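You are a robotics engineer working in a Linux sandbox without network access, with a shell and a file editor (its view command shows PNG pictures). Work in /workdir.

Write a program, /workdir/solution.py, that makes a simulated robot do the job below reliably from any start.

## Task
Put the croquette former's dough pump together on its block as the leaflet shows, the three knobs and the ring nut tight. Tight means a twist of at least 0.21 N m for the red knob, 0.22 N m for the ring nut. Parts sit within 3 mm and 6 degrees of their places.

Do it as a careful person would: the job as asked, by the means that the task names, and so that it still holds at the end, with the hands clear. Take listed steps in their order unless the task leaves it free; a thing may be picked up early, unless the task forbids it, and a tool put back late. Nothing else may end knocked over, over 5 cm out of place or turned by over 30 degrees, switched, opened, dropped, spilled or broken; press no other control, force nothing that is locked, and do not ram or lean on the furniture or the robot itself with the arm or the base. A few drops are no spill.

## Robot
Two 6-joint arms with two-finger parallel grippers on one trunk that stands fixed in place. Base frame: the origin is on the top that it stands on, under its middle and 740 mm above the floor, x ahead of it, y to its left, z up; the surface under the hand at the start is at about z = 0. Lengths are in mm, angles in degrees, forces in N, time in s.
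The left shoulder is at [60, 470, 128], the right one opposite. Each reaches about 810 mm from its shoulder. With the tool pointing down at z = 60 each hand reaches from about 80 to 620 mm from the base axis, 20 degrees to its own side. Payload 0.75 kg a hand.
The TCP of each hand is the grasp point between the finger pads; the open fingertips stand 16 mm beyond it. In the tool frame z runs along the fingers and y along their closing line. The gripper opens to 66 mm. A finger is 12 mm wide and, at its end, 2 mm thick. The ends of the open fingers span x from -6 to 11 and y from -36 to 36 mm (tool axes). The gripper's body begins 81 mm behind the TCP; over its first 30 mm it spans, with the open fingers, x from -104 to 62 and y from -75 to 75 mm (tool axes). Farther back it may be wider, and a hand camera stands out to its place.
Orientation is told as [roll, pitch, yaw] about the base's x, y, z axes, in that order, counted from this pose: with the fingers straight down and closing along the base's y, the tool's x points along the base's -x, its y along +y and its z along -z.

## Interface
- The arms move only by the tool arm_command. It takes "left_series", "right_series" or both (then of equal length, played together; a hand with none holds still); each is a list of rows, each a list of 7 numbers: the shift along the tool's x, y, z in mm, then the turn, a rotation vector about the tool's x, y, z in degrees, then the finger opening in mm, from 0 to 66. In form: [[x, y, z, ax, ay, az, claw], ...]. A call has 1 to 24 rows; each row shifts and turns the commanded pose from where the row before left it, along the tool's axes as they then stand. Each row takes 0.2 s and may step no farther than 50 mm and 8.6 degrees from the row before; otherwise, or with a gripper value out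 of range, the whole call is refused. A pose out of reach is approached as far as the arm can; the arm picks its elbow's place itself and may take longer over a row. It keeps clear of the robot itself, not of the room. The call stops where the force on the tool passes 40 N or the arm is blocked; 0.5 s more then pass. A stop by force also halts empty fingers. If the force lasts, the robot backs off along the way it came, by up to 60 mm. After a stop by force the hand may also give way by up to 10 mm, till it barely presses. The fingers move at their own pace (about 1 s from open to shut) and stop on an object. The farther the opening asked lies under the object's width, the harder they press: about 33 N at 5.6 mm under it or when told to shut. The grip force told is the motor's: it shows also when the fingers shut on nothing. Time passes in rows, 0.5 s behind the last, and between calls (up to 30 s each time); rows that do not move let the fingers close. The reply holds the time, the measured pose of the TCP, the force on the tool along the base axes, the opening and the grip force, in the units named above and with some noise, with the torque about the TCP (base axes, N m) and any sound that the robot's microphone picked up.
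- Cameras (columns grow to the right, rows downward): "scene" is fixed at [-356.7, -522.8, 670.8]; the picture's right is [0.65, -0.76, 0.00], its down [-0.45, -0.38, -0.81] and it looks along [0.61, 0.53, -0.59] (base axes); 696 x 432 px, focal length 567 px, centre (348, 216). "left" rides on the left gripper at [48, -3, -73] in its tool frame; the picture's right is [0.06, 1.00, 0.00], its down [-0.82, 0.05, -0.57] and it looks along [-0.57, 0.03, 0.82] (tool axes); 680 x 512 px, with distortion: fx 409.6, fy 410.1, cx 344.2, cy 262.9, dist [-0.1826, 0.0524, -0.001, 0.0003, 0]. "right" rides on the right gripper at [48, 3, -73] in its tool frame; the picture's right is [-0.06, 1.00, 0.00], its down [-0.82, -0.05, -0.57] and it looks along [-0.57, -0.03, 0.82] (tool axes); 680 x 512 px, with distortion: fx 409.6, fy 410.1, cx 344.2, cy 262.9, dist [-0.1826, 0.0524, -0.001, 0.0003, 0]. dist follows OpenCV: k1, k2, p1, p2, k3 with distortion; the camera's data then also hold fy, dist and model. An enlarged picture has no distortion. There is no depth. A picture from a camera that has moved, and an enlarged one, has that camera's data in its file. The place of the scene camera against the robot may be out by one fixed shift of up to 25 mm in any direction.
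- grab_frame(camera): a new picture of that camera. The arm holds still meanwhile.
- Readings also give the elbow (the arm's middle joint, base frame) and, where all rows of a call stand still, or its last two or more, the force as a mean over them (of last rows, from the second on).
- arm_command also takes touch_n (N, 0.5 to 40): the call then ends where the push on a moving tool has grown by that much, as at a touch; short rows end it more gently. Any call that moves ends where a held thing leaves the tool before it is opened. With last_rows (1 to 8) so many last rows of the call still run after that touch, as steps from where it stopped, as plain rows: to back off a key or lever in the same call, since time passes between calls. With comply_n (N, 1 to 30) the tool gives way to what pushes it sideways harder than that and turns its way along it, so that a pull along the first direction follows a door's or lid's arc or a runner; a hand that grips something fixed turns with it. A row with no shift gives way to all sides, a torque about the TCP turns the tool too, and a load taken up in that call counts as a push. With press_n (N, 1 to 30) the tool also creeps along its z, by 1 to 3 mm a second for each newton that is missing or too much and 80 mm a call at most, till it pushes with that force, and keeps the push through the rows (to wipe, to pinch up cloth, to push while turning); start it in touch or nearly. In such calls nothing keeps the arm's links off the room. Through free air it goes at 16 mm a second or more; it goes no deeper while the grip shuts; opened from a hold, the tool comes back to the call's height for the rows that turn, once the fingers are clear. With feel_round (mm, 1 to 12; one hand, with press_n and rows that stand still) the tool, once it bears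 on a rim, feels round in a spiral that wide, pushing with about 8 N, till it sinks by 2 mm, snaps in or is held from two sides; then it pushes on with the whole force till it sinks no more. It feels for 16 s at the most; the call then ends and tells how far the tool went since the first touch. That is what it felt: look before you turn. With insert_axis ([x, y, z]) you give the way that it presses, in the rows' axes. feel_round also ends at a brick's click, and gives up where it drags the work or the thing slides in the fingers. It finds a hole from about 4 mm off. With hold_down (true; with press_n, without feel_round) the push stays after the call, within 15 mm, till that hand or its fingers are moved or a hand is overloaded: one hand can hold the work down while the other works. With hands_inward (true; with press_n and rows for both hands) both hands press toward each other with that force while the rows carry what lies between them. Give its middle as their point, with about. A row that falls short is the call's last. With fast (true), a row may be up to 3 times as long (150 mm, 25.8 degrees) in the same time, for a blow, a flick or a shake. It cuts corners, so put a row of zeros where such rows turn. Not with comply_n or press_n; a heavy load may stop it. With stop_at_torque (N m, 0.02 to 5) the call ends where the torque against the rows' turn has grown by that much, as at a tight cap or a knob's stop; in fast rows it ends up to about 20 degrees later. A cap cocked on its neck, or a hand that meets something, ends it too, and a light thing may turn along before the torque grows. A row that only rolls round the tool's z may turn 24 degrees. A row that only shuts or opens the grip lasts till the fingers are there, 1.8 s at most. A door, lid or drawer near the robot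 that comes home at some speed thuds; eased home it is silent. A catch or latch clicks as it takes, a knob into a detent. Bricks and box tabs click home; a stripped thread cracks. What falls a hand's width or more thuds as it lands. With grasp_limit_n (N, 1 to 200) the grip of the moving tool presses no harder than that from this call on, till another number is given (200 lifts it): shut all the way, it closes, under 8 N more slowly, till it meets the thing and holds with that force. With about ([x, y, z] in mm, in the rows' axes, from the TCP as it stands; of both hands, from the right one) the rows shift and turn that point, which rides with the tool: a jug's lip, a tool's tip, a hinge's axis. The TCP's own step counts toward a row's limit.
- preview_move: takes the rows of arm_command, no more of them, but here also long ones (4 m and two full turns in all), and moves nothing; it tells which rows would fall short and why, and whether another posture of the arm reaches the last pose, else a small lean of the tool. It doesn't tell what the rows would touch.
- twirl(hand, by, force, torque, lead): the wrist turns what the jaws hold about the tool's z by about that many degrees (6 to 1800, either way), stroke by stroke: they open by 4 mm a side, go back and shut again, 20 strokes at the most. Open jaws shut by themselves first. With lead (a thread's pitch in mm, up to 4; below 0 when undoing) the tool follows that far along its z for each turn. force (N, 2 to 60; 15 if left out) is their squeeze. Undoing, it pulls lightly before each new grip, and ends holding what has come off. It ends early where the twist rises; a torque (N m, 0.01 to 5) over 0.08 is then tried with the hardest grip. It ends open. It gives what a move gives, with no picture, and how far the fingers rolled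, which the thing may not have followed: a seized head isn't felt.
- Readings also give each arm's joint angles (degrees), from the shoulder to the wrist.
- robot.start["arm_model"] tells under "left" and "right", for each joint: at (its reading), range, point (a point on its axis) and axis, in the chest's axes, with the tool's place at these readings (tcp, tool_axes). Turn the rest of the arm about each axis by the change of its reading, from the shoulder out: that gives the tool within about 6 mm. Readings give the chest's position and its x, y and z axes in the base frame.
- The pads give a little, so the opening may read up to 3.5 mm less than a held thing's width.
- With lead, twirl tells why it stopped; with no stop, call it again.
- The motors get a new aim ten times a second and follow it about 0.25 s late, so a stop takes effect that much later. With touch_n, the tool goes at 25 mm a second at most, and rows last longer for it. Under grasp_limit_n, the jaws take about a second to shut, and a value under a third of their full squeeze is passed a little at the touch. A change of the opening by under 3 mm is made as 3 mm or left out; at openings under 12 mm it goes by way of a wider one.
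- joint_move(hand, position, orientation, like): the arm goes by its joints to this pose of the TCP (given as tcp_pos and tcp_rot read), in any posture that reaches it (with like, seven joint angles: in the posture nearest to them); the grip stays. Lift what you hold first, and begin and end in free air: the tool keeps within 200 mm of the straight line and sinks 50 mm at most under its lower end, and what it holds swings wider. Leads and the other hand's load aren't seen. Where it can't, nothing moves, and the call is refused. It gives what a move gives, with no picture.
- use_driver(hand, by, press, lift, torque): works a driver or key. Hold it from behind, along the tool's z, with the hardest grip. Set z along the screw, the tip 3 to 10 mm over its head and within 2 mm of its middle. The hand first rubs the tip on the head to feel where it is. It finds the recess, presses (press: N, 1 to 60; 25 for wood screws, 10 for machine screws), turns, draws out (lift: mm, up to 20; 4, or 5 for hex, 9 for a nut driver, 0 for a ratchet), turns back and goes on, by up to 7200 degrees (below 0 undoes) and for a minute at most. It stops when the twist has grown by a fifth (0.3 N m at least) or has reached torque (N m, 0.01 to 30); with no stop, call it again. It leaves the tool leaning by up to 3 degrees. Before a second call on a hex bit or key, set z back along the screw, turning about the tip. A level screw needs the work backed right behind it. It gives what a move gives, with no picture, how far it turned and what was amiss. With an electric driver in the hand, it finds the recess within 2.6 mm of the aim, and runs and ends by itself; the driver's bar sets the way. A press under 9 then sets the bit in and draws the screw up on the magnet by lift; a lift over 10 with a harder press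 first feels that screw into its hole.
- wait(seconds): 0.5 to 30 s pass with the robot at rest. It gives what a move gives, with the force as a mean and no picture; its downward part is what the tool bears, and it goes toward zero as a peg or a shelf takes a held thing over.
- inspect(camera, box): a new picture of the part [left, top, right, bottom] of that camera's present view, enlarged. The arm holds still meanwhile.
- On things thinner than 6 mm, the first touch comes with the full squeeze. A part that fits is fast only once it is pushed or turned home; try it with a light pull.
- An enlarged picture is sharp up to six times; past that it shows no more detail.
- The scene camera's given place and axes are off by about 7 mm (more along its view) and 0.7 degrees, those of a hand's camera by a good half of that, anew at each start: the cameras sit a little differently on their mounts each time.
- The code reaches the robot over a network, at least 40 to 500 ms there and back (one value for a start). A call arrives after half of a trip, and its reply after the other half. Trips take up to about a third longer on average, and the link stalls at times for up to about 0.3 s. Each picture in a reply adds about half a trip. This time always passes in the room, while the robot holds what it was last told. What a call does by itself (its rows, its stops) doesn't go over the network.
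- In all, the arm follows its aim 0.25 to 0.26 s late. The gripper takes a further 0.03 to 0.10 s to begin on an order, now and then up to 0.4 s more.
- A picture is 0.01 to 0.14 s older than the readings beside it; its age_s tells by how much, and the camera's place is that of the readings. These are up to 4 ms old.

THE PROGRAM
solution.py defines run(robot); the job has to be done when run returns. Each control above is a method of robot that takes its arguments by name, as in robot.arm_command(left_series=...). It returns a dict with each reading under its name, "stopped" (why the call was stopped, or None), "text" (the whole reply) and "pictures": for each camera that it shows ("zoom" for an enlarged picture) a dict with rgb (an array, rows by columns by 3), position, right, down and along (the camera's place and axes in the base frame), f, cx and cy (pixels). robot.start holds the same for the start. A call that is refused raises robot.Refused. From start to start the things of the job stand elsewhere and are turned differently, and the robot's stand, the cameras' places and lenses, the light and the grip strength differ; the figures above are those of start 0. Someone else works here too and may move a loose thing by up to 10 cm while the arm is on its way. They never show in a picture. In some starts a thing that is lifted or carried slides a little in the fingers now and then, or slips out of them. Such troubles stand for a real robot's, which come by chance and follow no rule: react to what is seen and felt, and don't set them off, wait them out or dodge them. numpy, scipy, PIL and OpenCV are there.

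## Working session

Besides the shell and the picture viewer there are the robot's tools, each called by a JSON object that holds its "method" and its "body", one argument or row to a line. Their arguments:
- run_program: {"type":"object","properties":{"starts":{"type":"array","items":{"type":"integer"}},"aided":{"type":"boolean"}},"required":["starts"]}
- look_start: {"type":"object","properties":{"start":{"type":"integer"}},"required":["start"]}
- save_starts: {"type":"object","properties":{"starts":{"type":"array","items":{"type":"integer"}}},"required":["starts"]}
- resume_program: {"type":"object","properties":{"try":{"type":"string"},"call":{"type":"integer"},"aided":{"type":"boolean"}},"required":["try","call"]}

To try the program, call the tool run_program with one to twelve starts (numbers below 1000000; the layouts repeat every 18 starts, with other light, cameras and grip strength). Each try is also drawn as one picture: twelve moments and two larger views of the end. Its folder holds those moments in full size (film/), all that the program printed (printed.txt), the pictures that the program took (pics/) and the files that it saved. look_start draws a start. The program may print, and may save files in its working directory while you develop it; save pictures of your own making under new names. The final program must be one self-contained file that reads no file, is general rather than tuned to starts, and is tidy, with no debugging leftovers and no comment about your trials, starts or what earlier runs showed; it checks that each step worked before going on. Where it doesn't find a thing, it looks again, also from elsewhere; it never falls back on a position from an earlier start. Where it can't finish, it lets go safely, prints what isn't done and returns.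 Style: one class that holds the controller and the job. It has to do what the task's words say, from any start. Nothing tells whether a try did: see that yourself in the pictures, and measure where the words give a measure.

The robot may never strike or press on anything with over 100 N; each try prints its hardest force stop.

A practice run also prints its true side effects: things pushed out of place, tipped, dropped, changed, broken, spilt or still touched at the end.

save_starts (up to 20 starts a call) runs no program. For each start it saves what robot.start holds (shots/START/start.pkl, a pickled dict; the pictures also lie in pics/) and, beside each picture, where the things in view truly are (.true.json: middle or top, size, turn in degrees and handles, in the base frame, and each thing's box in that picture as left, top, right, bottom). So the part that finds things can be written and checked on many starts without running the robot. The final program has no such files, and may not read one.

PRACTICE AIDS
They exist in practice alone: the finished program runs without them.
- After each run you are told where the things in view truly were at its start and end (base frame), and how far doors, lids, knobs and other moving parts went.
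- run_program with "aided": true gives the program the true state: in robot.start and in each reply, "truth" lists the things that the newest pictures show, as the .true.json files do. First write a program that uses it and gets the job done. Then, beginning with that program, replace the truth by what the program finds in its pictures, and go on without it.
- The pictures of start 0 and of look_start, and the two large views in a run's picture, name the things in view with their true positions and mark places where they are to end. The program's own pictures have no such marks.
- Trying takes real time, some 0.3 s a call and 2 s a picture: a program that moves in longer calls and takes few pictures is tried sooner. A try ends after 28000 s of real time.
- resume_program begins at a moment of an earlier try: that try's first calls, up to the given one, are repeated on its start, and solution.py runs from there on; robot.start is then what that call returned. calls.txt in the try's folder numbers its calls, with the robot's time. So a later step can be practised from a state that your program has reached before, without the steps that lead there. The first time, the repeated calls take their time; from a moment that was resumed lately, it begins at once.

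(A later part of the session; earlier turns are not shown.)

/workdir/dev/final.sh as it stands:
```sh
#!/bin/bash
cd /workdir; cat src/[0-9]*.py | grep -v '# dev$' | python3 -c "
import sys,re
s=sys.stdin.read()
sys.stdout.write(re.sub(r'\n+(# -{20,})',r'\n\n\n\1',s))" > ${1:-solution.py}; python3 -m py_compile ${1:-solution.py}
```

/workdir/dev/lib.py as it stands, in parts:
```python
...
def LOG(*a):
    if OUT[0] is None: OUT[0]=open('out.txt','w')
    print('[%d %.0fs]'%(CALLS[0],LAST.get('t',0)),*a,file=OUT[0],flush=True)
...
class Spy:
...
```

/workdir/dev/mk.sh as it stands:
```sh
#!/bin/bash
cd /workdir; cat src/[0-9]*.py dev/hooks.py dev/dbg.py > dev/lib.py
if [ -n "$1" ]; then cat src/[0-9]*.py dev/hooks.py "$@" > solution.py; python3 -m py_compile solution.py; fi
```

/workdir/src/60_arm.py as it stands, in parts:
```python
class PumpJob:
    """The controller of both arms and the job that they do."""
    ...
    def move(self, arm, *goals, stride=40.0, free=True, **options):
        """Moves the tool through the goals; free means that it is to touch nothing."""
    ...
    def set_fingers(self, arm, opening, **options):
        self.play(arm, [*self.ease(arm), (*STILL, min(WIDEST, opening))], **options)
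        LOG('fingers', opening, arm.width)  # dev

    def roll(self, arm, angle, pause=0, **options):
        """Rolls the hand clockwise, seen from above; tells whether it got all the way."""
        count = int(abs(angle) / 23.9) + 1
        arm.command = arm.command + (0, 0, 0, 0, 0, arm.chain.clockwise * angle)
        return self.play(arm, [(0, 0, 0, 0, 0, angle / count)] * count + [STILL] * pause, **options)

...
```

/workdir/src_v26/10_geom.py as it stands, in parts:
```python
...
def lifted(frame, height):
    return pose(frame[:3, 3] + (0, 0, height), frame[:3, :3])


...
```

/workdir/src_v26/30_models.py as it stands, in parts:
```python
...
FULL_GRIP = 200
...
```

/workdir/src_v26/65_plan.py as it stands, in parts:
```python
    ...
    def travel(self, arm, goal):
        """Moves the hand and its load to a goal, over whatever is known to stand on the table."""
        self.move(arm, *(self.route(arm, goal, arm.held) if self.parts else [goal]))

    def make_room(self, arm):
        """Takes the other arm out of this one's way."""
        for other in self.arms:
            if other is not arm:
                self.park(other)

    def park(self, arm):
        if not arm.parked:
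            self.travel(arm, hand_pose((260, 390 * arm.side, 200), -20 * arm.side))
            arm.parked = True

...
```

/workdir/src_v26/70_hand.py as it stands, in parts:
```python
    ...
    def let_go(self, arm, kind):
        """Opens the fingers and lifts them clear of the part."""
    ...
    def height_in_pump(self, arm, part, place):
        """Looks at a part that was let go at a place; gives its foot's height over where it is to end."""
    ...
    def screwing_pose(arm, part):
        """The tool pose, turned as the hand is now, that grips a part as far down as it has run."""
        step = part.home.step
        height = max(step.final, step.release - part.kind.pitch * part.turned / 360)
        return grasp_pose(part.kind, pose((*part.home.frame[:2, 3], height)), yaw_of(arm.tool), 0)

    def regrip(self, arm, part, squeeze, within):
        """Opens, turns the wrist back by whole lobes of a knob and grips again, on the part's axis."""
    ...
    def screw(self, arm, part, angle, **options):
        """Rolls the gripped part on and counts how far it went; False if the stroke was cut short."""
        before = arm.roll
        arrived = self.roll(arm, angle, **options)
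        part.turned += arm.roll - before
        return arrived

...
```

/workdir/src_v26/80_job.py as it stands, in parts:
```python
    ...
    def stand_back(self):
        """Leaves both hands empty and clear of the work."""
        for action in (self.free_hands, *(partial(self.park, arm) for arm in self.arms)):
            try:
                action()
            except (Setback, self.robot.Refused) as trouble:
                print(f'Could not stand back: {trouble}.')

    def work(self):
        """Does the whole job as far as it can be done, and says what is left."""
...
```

View /workdir/view/gears.png

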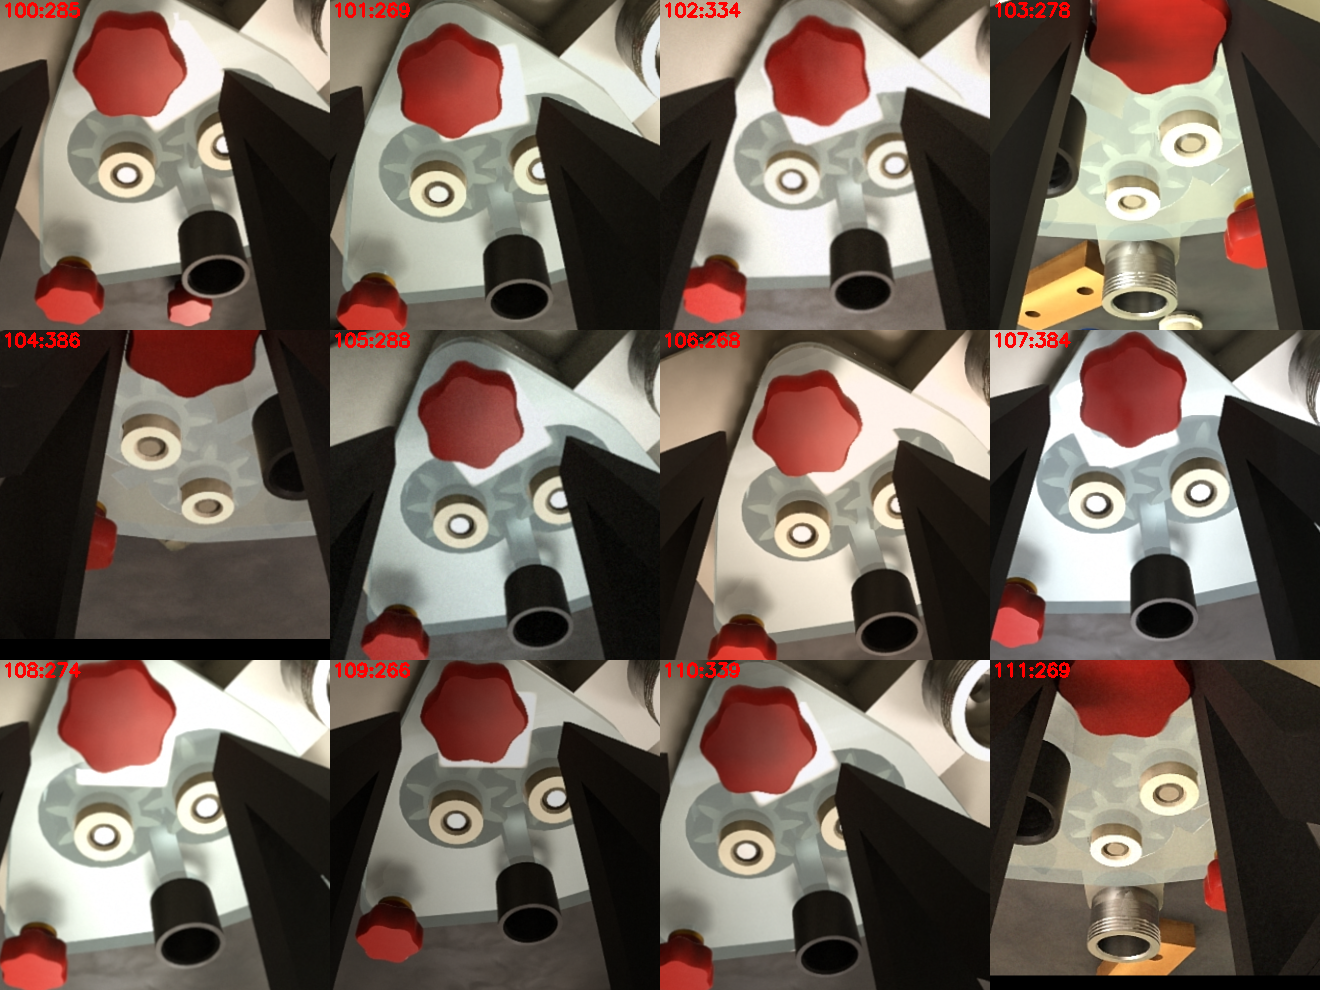

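```bash
cd /workdir && cmp solution.py dev/solution_final_v1.py && cat > solution.py <<'E'
def run(robot):
    print(robot.start.get('stopped'))
    print(robot.start['text'][:1500])
E
```

```text
(no output)
```

{"method": "resume_program", "body": {
  "try": "027_start105",
  "call": 319
}}

```text
start 105: the program ran to its end; ended at 631 s after 0 calls; force stops 0; side effects: pump knob1 is still touched; picture: runs/028_start105/film.png
truly, at the start (base frame, mm): gear shaft middle [340.0, -181.0, 28.0], turned -88.0 degrees; pump gear middle [223.0, -147.0, 16.0], turned 180.0 degrees; gear shaft middle [341.0, -241.0, 28.0], turned -88.0 degrees; pump gear middle [481.0, -363.0, 16.0], turned 38.0 degrees; pump cover middle [250.0, 335.0, 17.0], turned -48.0 degrees; filling tube middle [337.0, -362.0, 24.0], turned 136.0 degrees; nozzle seal middle [452.0, -138.0, 3.0], turned -134.0 degrees; dough nozzle middle [476.0, -11.0, 18.0], turned -116.0 degrees; red knob middle [433.0, 205.0, 12.0], turned 13.0 degrees; red knob middle [266.0, 154.0, 12.0], turned 109.0 degrees; red knob middle [339.0, 191.0, 12.0], turned -177.0 degrees; ring nut middle [453.0, -216.0, 8.0], turned -135.0 degrees; shaft block middle [341.0, -211.0, 10.0], turned -88.0 degrees; leaflet middle [668.0, 11.0, 133.0], turned -89.0 degrees
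truly, at the end (base frame, mm): gear shaft middle [307.0, -21.0, 28.0], turned -42.0 degrees; gear shaft middle [307.0, 20.0, 28.0], turned -58.0 degrees; pump cover middle [304.0, 0.0, 55.0], turned -89.0 degrees; filling tube middle [337.0, -362.0, 24.0], turned 136.0 degrees; nozzle seal middle [452.0, -138.0, 3.0], turned -134.0 degrees; dough nozzle middle [476.0, -11.0, 18.0], turned -116.0 degrees; red knob middle [259.0, -68.0, 65.0], turned -32.0 degrees; red knob middle [357.0, 0.0, 57.0], turned 85.0 degrees; red knob middle [259.0, 68.0, 57.0], turned 149.0 degrees; ring nut middle [453.0, -216.0, 8.0], turned -135.0 degrees; shaft block middle [341.0, -212.0, 10.0], turned -88.0 degrees; leaflet middle [668.0, 11.0, 133.0], turned -89.0 degrees
None
t: 630.9
left_tcp_pos: [258.9, -66.5, 81.7]
left_tcp_rot: [-3.8, 0.2, -74.7]
left_force: [-4.1, 6.1, -9.9]
left_wrist_torque: [-0.17, -0.26, 0.0]
left_gripper_width: 30.4
left_grasp_force: 33.4
left_joint angles: [68.3, 52.8, 0.0, 33.5, 3.7, 94.4, -6.1]
left_elbow: [161.0, 213.8, 262.1]
right_tcp_pos: [257.5, -383.2, 201.9]
right_tcp_rot: [3.1, 0.0, 20.1]
right_force: [0.8, -0.1, 0.0]
right_wrist_torque: [0.01, 0.03, 0.02]
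right_gripper_width: 32.4
right_grasp_force: 0.0
right_joint angles: [20.8, -27.2, 0.0, 121.2, 3.1, 86.0, 0.4]
right_elbow: [-18.1, -499.9, 422.0]
left joints allow a turn about the tool's z of: [160.0, -180.0]
chest position: [0.1, 0.1, 128.2]
chest axes: [[1.0, 0.0, -0.0001], [0.0, 1.0, 0.0], [0.0001, 0.0, 1.0]]
```

{"method": "resume_program", "body": {
  "try": "027_start111",
  "call": 413
}}

```text
start 111: the program ran to its end; ended at 808 s after 0 calls; force stops 0; side effects: none; picture: runs/029_start111/film.png
truly, at the start (base frame, mm): gear shaft middle [371.0, -106.0, 28.0], turned -77.0 degrees; gear shaft middle [385.0, -164.0, 28.0], turned -77.0 degrees; pump gear middle [478.0, -245.0, 16.0], turned -65.0 degrees; pump cover middle [218.0, 335.0, 17.0], turned 75.0 degrees; filling tube middle [406.0, 267.0, 24.0], turned -59.0 degrees; nozzle seal middle [457.0, -62.0, 3.0], turned 130.0 degrees; dough nozzle middle [389.0, -297.0, 18.0], turned 94.0 degrees; red knob middle [451.0, 91.0, 12.0], turned 78.0 degrees; red knob middle [432.0, 157.0, 12.0], turned -60.0 degrees; red knob middle [394.0, 59.0, 12.0], turned 124.0 degrees; ring nut middle [79.0, -320.0, 8.0], turned 12.0 degrees; shaft block middle [378.0, -135.0, 10.0], turned -77.0 degrees; leaflet middle [613.0, 34.0, 133.0], turned -88.0 degrees
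truly, at the end (base frame, mm): gear shaft middle [257.0, 70.0, 28.0], turned -48.0 degrees; pump gear middle [257.0, 70.0, 36.0], turned -168.0 degrees; gear shaft middle [257.0, 30.0, 28.0], turned -48.0 degrees; pump gear middle [257.0, 29.0, 36.0], turned -35.0 degrees; pump cover middle [254.0, 49.0, 55.0], turned -90.0 degrees; filling tube middle [295.0, -25.0, 70.0], turned -104.0 degrees; dough nozzle middle [295.0, -25.0, 75.0], turned 124.0 degrees; red knob middle [209.0, -18.0, 57.0], turned 54.0 degrees; red knob middle [209.0, 118.0, 57.0], turned -81.0 degrees; red knob middle [307.0, 50.0, 57.0], turned 89.0 degrees; ring nut middle [79.0, -320.0, 8.0], turned 12.0 degrees; shaft block middle [378.0, -136.0, 10.0], turned -78.0 degrees
None
t: 807.6
left_tcp_pos: [258.0, 387.5, 199.0]
left_tcp_rot: [-1.0, -0.4, -20.2]
left_force: [0.2, 0.4, 0.3]
left_wrist_torque: [0.0, 0.01, 0.01]
left_gripper_width: 19.4
left_grasp_force: 0.1
left_joint angles: [21.7, -27.6, 0.0, 122.0, 1.0, 85.2, 1.4]
left_elbow: [-19.9, 502.0, 420.9]
right_tcp_pos: [91.6, -320.2, 38.2]
right_tcp_rot: [-1.8, 13.0, 31.2]
right_force: [-0.2, 0.7, 1.0]
right_wrist_torque: [-0.04, -0.02, -0.05]
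right_gripper_width: 63.8
right_grasp_force: 0.0
right_joint angles: [69.5, -17.6, 0.0, 149.2, 7.6, 60.0, 33.6]
right_elbow: [47.9, -502.0, 432.2]
right hand out of reach, approached as far as the arm can: row 3 (row 3: the arm would meet the robot's body; short by 3.0 mm and 0.0 degrees)
right joints allow a turn about the tool's z of: [0.0, -90.0]
chest position: [0.1, -0.0, 127.9]
chest axes: [[1.0, 0.0, 0.0], [0.0, 1.0, 0.0], [0.0, 0.0, 1.0]]
```

{"method": "resume_program", "body": {
  "try": "027_start105",
  "call": 316
}}

```text
start 105: the program ran to its end; ended at 628 s after 0 calls; force stops 0; side effects: pump knob1 is still touched; picture: runs/030_start105/film.png
truly, at the start (base frame, mm): gear shaft middle [340.0, -181.0, 28.0], turned -88.0 degrees; pump gear middle [223.0, -147.0, 16.0], turned 180.0 degrees; gear shaft middle [341.0, -241.0, 28.0], turned -88.0 degrees; pump gear middle [481.0, -363.0, 16.0], turned 38.0 degrees; pump cover middle [250.0, 335.0, 17.0], turned -48.0 degrees; filling tube middle [337.0, -362.0, 24.0], turned 136.0 degrees; nozzle seal middle [452.0, -138.0, 3.0], turned -134.0 degrees; dough nozzle middle [476.0, -11.0, 18.0], turned -116.0 degrees; red knob middle [433.0, 205.0, 12.0], turned 13.0 degrees; red knob middle [266.0, 154.0, 12.0], turned 109.0 degrees; red knob middle [339.0, 191.0, 12.0], turned -177.0 degrees; ring nut middle [453.0, -216.0, 8.0], turned -135.0 degrees; shaft block middle [341.0, -211.0, 10.0], turned -88.0 degrees; leaflet middle [668.0, 11.0, 133.0], turned -89.0 degrees
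truly, at the end (base frame, mm): gear shaft middle [307.0, -21.0, 28.0], turned -42.0 degrees; gear shaft middle [307.0, 20.0, 28.0], turned -58.0 degrees; pump cover middle [304.0, 0.0, 55.0], turned -89.0 degrees; filling tube middle [337.0, -362.0, 24.0], turned 136.0 degrees; nozzle seal middle [452.0, -138.0, 3.0], turned -134.0 degrees; dough nozzle middle [476.0, -11.0, 18.0], turned -116.0 degrees; red knob middle [259.0, -68.0, 80.0], turned -32.0 degrees; red knob middle [357.0, 0.0, 57.0], turned 85.0 degrees; red knob middle [259.0, 68.0, 57.0], turned 149.0 degrees; ring nut middle [453.0, -216.0, 8.0], turned -135.0 degrees; shaft block middle [341.0, -212.0, 10.0], turned -88.0 degrees; leaflet middle [668.0, 11.0, 133.0], turned -89.0 degrees
None
t: 627.5
left_tcp_pos: [258.6, -65.9, 96.7]
left_tcp_rot: [-3.4, -0.4, -75.0]
left_force: [-3.4, 6.2, -1.4]
left_wrist_torque: [-0.03, -0.03, -0.02]
left_gripper_width: 30.4
left_grasp_force: 33.4
left_joint angles: [68.5, 51.9, 0.0, 32.4, 3.5, 95.7, -6.2]
left_elbow: [160.0, 215.8, 266.1]
right_tcp_pos: [257.5, -383.2, 201.9]
right_tcp_rot: [3.1, 0.0, 20.1]
right_force: [0.8, -0.1, 0.0]
right_wrist_torque: [0.01, 0.03, 0.02]
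right_gripper_width: 32.4
right_grasp_force: 0.0
right_joint angles: [20.8, -27.2, 0.0, 121.2, 3.1, 86.0, 0.4]
right_elbow: [-18.1, -499.9, 422.0]
left joints allow a turn about the tool's z of: [160.0, -180.0]
chest position: [0.1, 0.1, 128.2]
chest axes: [[1.0, 0.0, 0.0], [0.0, 1.0, 0.0], [0.0, 0.0, 1.0]]
```

{"method": "resume_program", "body": {
  "try": "027_start105",
  "call": 317
}}

```text
start 105: the program ran to its end; ended at 629 s after 0 calls; force stops 0; side effects: pump knob1 is still touched; picture: runs/031_start105/film.png
truly, at the start (base frame, mm): gear shaft middle [340.0, -181.0, 28.0], turned -88.0 degrees; pump gear middle [223.0, -147.0, 16.0], turned 180.0 degrees; gear shaft middle [341.0, -241.0, 28.0], turned -88.0 degrees; pump gear middle [481.0, -363.0, 16.0], turned 38.0 degrees; pump cover middle [250.0, 335.0, 17.0], turned -48.0 degrees; filling tube middle [337.0, -362.0, 24.0], turned 136.0 degrees; nozzle seal middle [452.0, -138.0, 3.0], turned -134.0 degrees; dough nozzle middle [476.0, -11.0, 18.0], turned -116.0 degrees; red knob middle [433.0, 205.0, 12.0], turned 13.0 degrees; red knob middle [266.0, 154.0, 12.0], turned 109.0 degrees; red knob middle [339.0, 191.0, 12.0], turned -177.0 degrees; ring nut middle [453.0, -216.0, 8.0], turned -135.0 degrees; shaft block middle [341.0, -211.0, 10.0], turned -88.0 degrees; leaflet middle [668.0, 11.0, 133.0], turned -89.0 degrees
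truly, at the end (base frame, mm): pump cover middle [304.0, 0.0, 55.0], turned -89.0 degrees; filling tube middle [337.0, -362.0, 24.0], turned 136.0 degrees; nozzle seal middle [452.0, -138.0, 3.0], turned -134.0 degrees; dough nozzle middle [476.0, -11.0, 18.0], turned -116.0 degrees; red knob middle [259.0, -69.0, 71.0], turned -45.0 degrees; red knob middle [357.0, 0.0, 57.0], turned 85.0 degrees; ring nut middle [453.0, -216.0, 8.0], turned -135.0 degrees; shaft block middle [341.0, -212.0, 10.0], turned -88.0 degrees; leaflet middle [668.0, 11.0, 133.0], turned -89.0 degrees
None
t: 629.2
left_tcp_pos: [258.8, -67.3, 87.4]
left_tcp_rot: [-3.6, 0.0, -74.7]
left_force: [-3.0, 5.1, -1.3]
left_wrist_torque: [-0.01, -0.07, -0.01]
left_gripper_width: 29.2
left_grasp_force: 33.4
left_joint angles: [68.5, 52.9, 0.0, 32.2, 3.6, 95.3, -6.0]
left_elbow: [161.0, 213.8, 261.1]
right_tcp_pos: [257.5, -383.2, 201.9]
right_tcp_rot: [3.1, 0.0, 20.1]
right_force: [0.8, -0.1, 0.0]
right_wrist_torque: [0.01, 0.03, 0.02]
right_gripper_width: 32.4
right_grasp_force: 0.0
right_joint angles: [20.8, -27.2, 0.0, 121.2, 3.1, 86.0, 0.4]
right_elbow: [-18.1, -499.9, 422.0]
left joints allow a turn about the tool's z of: [170.0, -180.0]
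chest position: [0.1, 0.1, 128.2]
chest axes: [[1.0, 0.0, 0.0], [0.0, 1.0, 0.0], [0.0, 0.0, 1.0]]
```

```bash
cd /workdir && python3 -c "
import cv2,numpy as np
ims=[cv2.imread(f'runs/027_start105/pics/{n}_left.png') for n in (352,359,362,379)]
cv2.imwrite('view/k105.png',np.vstack([np.hstack(ims[:2]),np.hstack(ims[2:])]))"; cat runs/027_start105/pics/359_left.json; echo; cat runs/027_start105/pics/379_left.json
```

```text
{"position": [247.9, -20.8, 161.8], "right": [0.9456, 0.3193, -0.0622], "down": [0.296, -0.765, 0.572], "along": [0.1351, -0.5593, -0.8179], "f": 409.6, "cx": 344.2, "cy": 262.9, "fy": 410.1, "dist": [-0.1826, 0.0524, -0.001, 0.0003, 0], "model": "radial", "age_s": 0.04}
{"position": [249.6, -21.9, 161.0], "right": [0.9462, 0.3176, -0.062], "down": [0.2941, -0.7638, 0.5745], "along": [0.1351, -0.5619, -0.8162], "f": 409.6, "cx": 344.2, "cy": 262.9, "fy": 410.1, "dist": [-0.1826, 0.0524, -0.001, 0.0003, 0], "model": "radial", "age_s": 0.024}
```

View /workdir/view/k105.png

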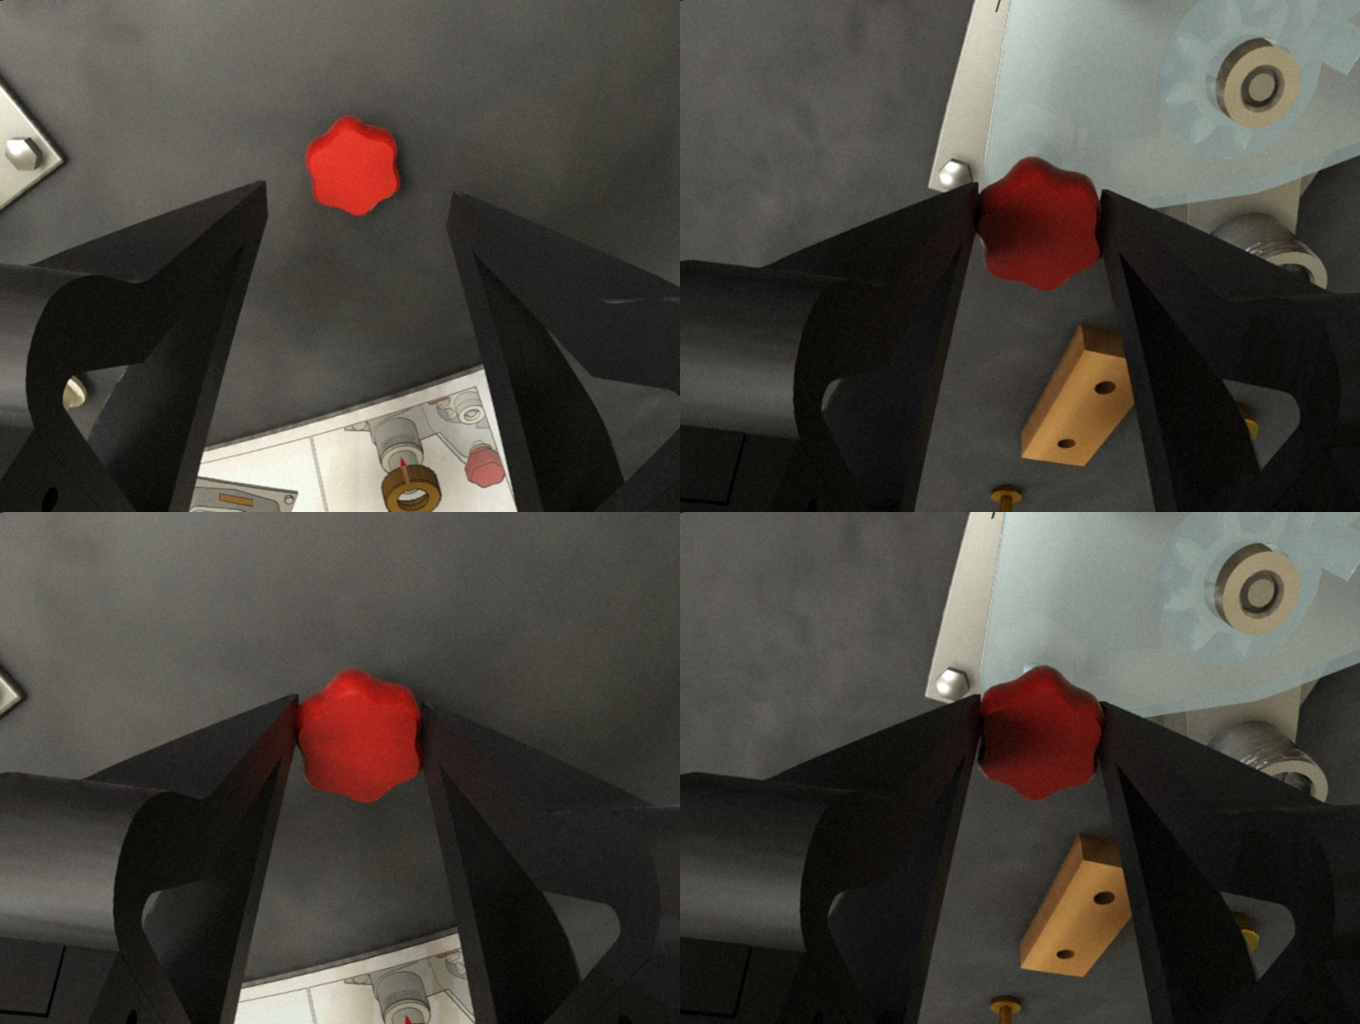

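```bash
cd /workdir && cat > dev/x_audit.py <<'E'
def run(robot):
    try:
        job = PumpJob(Spy(robot)); job.work()
        for part in [p for p in job.parts if p.kind.pitch and p.done]:
            arm, kind = part.home.arm, part.kind
            job.make_room(arm); job.park(arm); arm.opening = kind.width + 10
            grasp = job.screwing_pose(arm, part)
            job.travel(arm, lifted(grasp, 32))
            LOG('AUDIT before', kind.name); job.height_in_pump(arm, part, part.home)
            job.move(arm, job.screwing_pose(arm, part), stride=12)
            job.regrip(arm, part, FULL_GRIP, 1.0)
            job.set_fingers(arm, kind.width + 10)
            job.roll(arm, 10, pause=2); job.roll(arm, 3.5, pause=2); free = arm.twist
            job.set_fingers(arm, 0, grasp_limit_n=FULL_GRIP)
            seen = []
            while arm.twist < free + kind.tight + 0.02 and len(seen) < 30:
                job.screw(arm, part, 1.5, pause=2); seen.append(arm.twist)
            LOG('AUDIT', kind.name, 'friction', free, 'readings', seen)
            job.let_go(arm, kind)
            LOG('AUDIT after', kind.name); job.height_in_pump(arm, part, part.home)
        job.stand_back()
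    except Exception: LOG(traceback.format_exc());print('CRASH',traceback.format_exc()[-400:])
E
bash dev/mk.sh dev/x_audit.py && echo built
```

```text
built
```

{"method": "run_program", "body": {
  "starts": [74,81],
  "aided": true
}}

```text
start 74: the program ran to its end; ended at 1148 s after 539 calls; force stops 0; side effects: none; picture: runs/032_start74/film.png
truly, at the start (base frame, mm): gear shaft middle [219.0, -200.0, 28.0], turned -122.0 degrees; pump gear middle [471.0, 59.0, 16.0], turned 14.0 degrees; gear shaft middle [187.0, -250.0, 28.0], turned -122.0 degrees; pump gear middle [407.0, -184.0, 16.0], turned -32.0 degrees; pump cover middle [130.0, 169.0, 17.0], turned 94.0 degrees; filling tube middle [497.0, -393.0, 24.0], turned -72.0 degrees; nozzle seal middle [206.0, -435.0, 3.0], turned -151.0 degrees; dough nozzle middle [554.0, -181.0, 18.0], turned -71.0 degrees; red knob middle [483.0, -140.0, 12.0], turned 47.0 degrees; red knob middle [360.0, 454.0, 12.0], turned -28.0 degrees; red knob middle [291.0, 157.0, 12.0], turned 122.0 degrees; ring nut middle [415.0, -299.0, 8.0], turned 68.0 degrees; shaft block middle [203.0, -225.0, 10.0], turned -122.0 degrees; leaflet middle [658.0, 89.0, 133.0], turned -88.0 degrees
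truly, at the end (base frame, mm): pump gear middle [307.0, 21.0, 36.0], turned -6.0 degrees; gear shaft middle [307.0, -21.0, 28.0], turned -122.0 degrees; pump gear middle [307.0, -21.0, 36.0], turned -17.0 degrees; pump cover middle [304.0, 0.0, 55.0], turned -89.0 degrees; dough nozzle middle [345.0, -75.0, 75.0], turned -56.0 degrees; red knob middle [259.0, -68.0, 57.0], turned 59.0 degrees; red knob middle [259.0, 68.0, 57.0], turned -111.0 degrees; red knob middle [357.0, 0.0, 57.0], turned 84.0 degrees; ring nut middle [345.0, -75.0, 64.0], turned 88.0 degrees; shaft block middle [206.0, -226.0, 10.0], turned -123.0 degrees
Setback: the gear is not where it was.
The pump is put together.

start 81: the program ran to its end; ended at 1116 s after 589 calls; force stops 0; side effects: none; picture: runs/032_start81/film.png
truly, at the start (base frame, mm): gear shaft middle [371.0, -130.0, 28.0], turned -104.0 degrees; pump gear middle [453.0, 86.0, 16.0], turned 126.0 degrees; gear shaft middle [356.0, -188.0, 28.0], turned -104.0 degrees; pump gear middle [456.0, -276.0, 16.0], turned -73.0 degrees; pump cover middle [126.0, 256.0, 17.0], turned -156.0 degrees; filling tube middle [473.0, 154.0, 24.0], turned 46.0 degrees; nozzle seal middle [410.0, -52.0, 3.0], turned -47.0 degrees; dough nozzle middle [200.0, -146.0, 18.0], turned 149.0 degrees; red knob middle [366.0, 296.0, 12.0], turned -179.0 degrees; red knob middle [459.0, 313.0, 12.0], turned 56.0 degrees; red knob middle [363.0, 393.0, 12.0], turned 82.0 degrees; ring nut middle [223.0, -267.0, 8.0], turned 83.0 degrees; shaft block middle [363.0, -159.0, 10.0], turned -104.0 degrees; leaflet middle [664.0, 117.0, 133.0], turned -92.0 degrees
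truly, at the end (base frame, mm): pump gear middle [307.0, 79.0, 36.0], turned 110.0 degrees; gear shaft middle [307.0, 80.0, 28.0], turned -89.0 degrees; pump gear middle [307.0, 120.0, 36.0], turned -43.0 degrees; pump cover middle [303.0, 99.0, 55.0], turned -90.0 degrees; dough nozzle middle [345.0, 25.0, 75.0], turned 149.0 degrees; red knob middle [259.0, 168.0, 57.0], turned 129.0 degrees; red knob middle [357.0, 100.0, 57.0], turned 5.0 degrees; red knob middle [259.0, 32.0, 57.0], turned 11.0 degrees; ring nut middle [345.0, 25.0, 64.0], turned 73.0 degrees; shaft block middle [363.0, -158.0, 10.0], turned -104.0 degrees
Setback: the gear is not where it was.
The pump is put together.
```

```bash
cd /workdir && for d in $(ls -d runs/032_*); do echo $d; sed -n '/AUDIT/,$p' $d/out.txt | grep "AUDIT\|truth" | cut -c1-190; done
```

```text
runs/032_start74
[479 1031s] AUDIT before knob
[480 1031s]   truth knob in block [-48.24 -68.38  57.  ] [46.0, 69.0] yaw 60.0 tilt 0 est-true [0.61 0.63 0.37] est tilt 0.7
[489 1046s] AUDIT knob friction 0.02 readings [0.39]
[491 1050s] AUDIT after knob
[492 1050s]   truth knob in block [-48.24 -68.38  57.  ] [46.0, 69.0] yaw 59.0 tilt 0 est-true [-0.04  0.66  0.46] est tilt 1.3
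[495 1063s] AUDIT before knob
[496 1063s]   truth knob in block [-48.22  67.62  57.  ] [46.0, 69.0] yaw -111.0 tilt 0 est-true [0.32 0.16 0.98] est tilt 0.8
[504 1076s] AUDIT knob friction 0.02 readings [0.34]
[506 1080s] AUDIT after knob
[507 1080s]   truth knob in block [-48.22  67.62  57.  ] [46.0, 69.0] yaw -111.0 tilt 0 est-true [-0.21  0.28  0.91] est tilt 0.9
[509 1090s] AUDIT before ring nut
[510 1090s]   truth ring nut in block [ 37.76 -75.39  64.  ] [56.0, 72.0] yaw 88.0 tilt 0 est-true [0.23 0.67 0.53] est tilt 0.4
[519 1106s] AUDIT ring nut friction 0.02 readings [0.44]
[521 1110s] AUDIT after ring nut
[522 1110s]   truth ring nut in block [ 37.76 -75.39  64.  ] [56.0, 72.0] yaw 88.0 tilt 0 est-true [0.25 0.75 0.36] est tilt 0.7
[525 1124s] AUDIT before knob
[526 1124s]   truth knob in block [49.77 -0.39 57.  ] [46.0, 69.0] yaw 85.0 tilt 0 est-true [0.68 0.1  1.11] est tilt 1.0
[535 1138s] AUDIT knob friction 0.03 readings [0.33]
[537 1142s] AUDIT after knob
[538 1142s]   truth knob in block [49.77 -0.39 57.  ] [46.0, 69.0] yaw 84.0 tilt 0 est-true [0.28 0.46 0.51] est tilt 0.8
runs/032_start81
[532 1020s] AUDIT before knob
[533 1020s]   truth knob in block [-47.65 -67.38  57.  ] [46.0, 69.0] yaw 11.0 tilt 0 est-true [ 0.14 -0.74 -0.49] est tilt 1.3
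[541 1031s] AUDIT knob friction 0.02 readings [0.3]
[543 1035s] AUDIT after knob
[544 1035s]   truth knob in block [-47.65 -67.38  57.  ] [46.0, 69.0] yaw 11.0 tilt 0 est-true [-0.2  -0.52 -0.32] est tilt 1.3
[546 1043s] AUDIT before knob
[547 1043s]   truth knob in block [-47.6   68.62  57.  ] [46.0, 69.0] yaw 130.0 tilt 0 est-true [ 0.15 -1.08 -0.1 ] est tilt 1.3
[556 1056s] AUDIT knob friction 0.03 readings [0.33]
[558 1059s] AUDIT after knob
[559 1059s]   truth knob in block [-47.6   68.62  57.  ] [46.0, 69.0] yaw 129.0 tilt 0 est-true [-0.22  0.13  0.26] est tilt 0.9
[561 1069s] AUDIT before ring nut
[562 1069s]   truth ring nut in block [ 38.35 -74.41  64.  ] [56.0, 72.0] yaw 73.0 tilt 0 est-true [-0.75 -0.56  0.09] est tilt 0.3
[571 1082s] AUDIT ring nut friction 0.04 readings [0.35]
[573 1086s] AUDIT after ring nut
[574 1086s]   truth ring nut in block [ 38.35 -74.41  64.  ] [56.0, 72.0] yaw 73.0 tilt 0 est-true [-0.73 -0.03  0.61] est tilt 0.4
[576 1095s] AUDIT before knob
[577 1095s]   truth knob in block [50.38  0.59 57.  ] [46.0, 69.0] yaw 5.0 tilt 0 est-true [-0.04 -0.88  0.72] est tilt 1.7
[585 1107s] AUDIT knob friction 0.03 readings [0.38]
[587 1110s] AUDIT after knob
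[588 1110s]   truth knob in block [50.38  0.59 57.  ] [46.0, 69.0] yaw 5.0 tilt 0 est-true [-0.44  0.34 -0.32] est tilt 1.3
```

```bash
cd /workdir && bash dev/final.sh && cmp solution.py dev/solution_final_v1.py && md5sum solution.py
```

```text
27a6d5e012584db489cd7d6d3bfe4e41  solution.py
```

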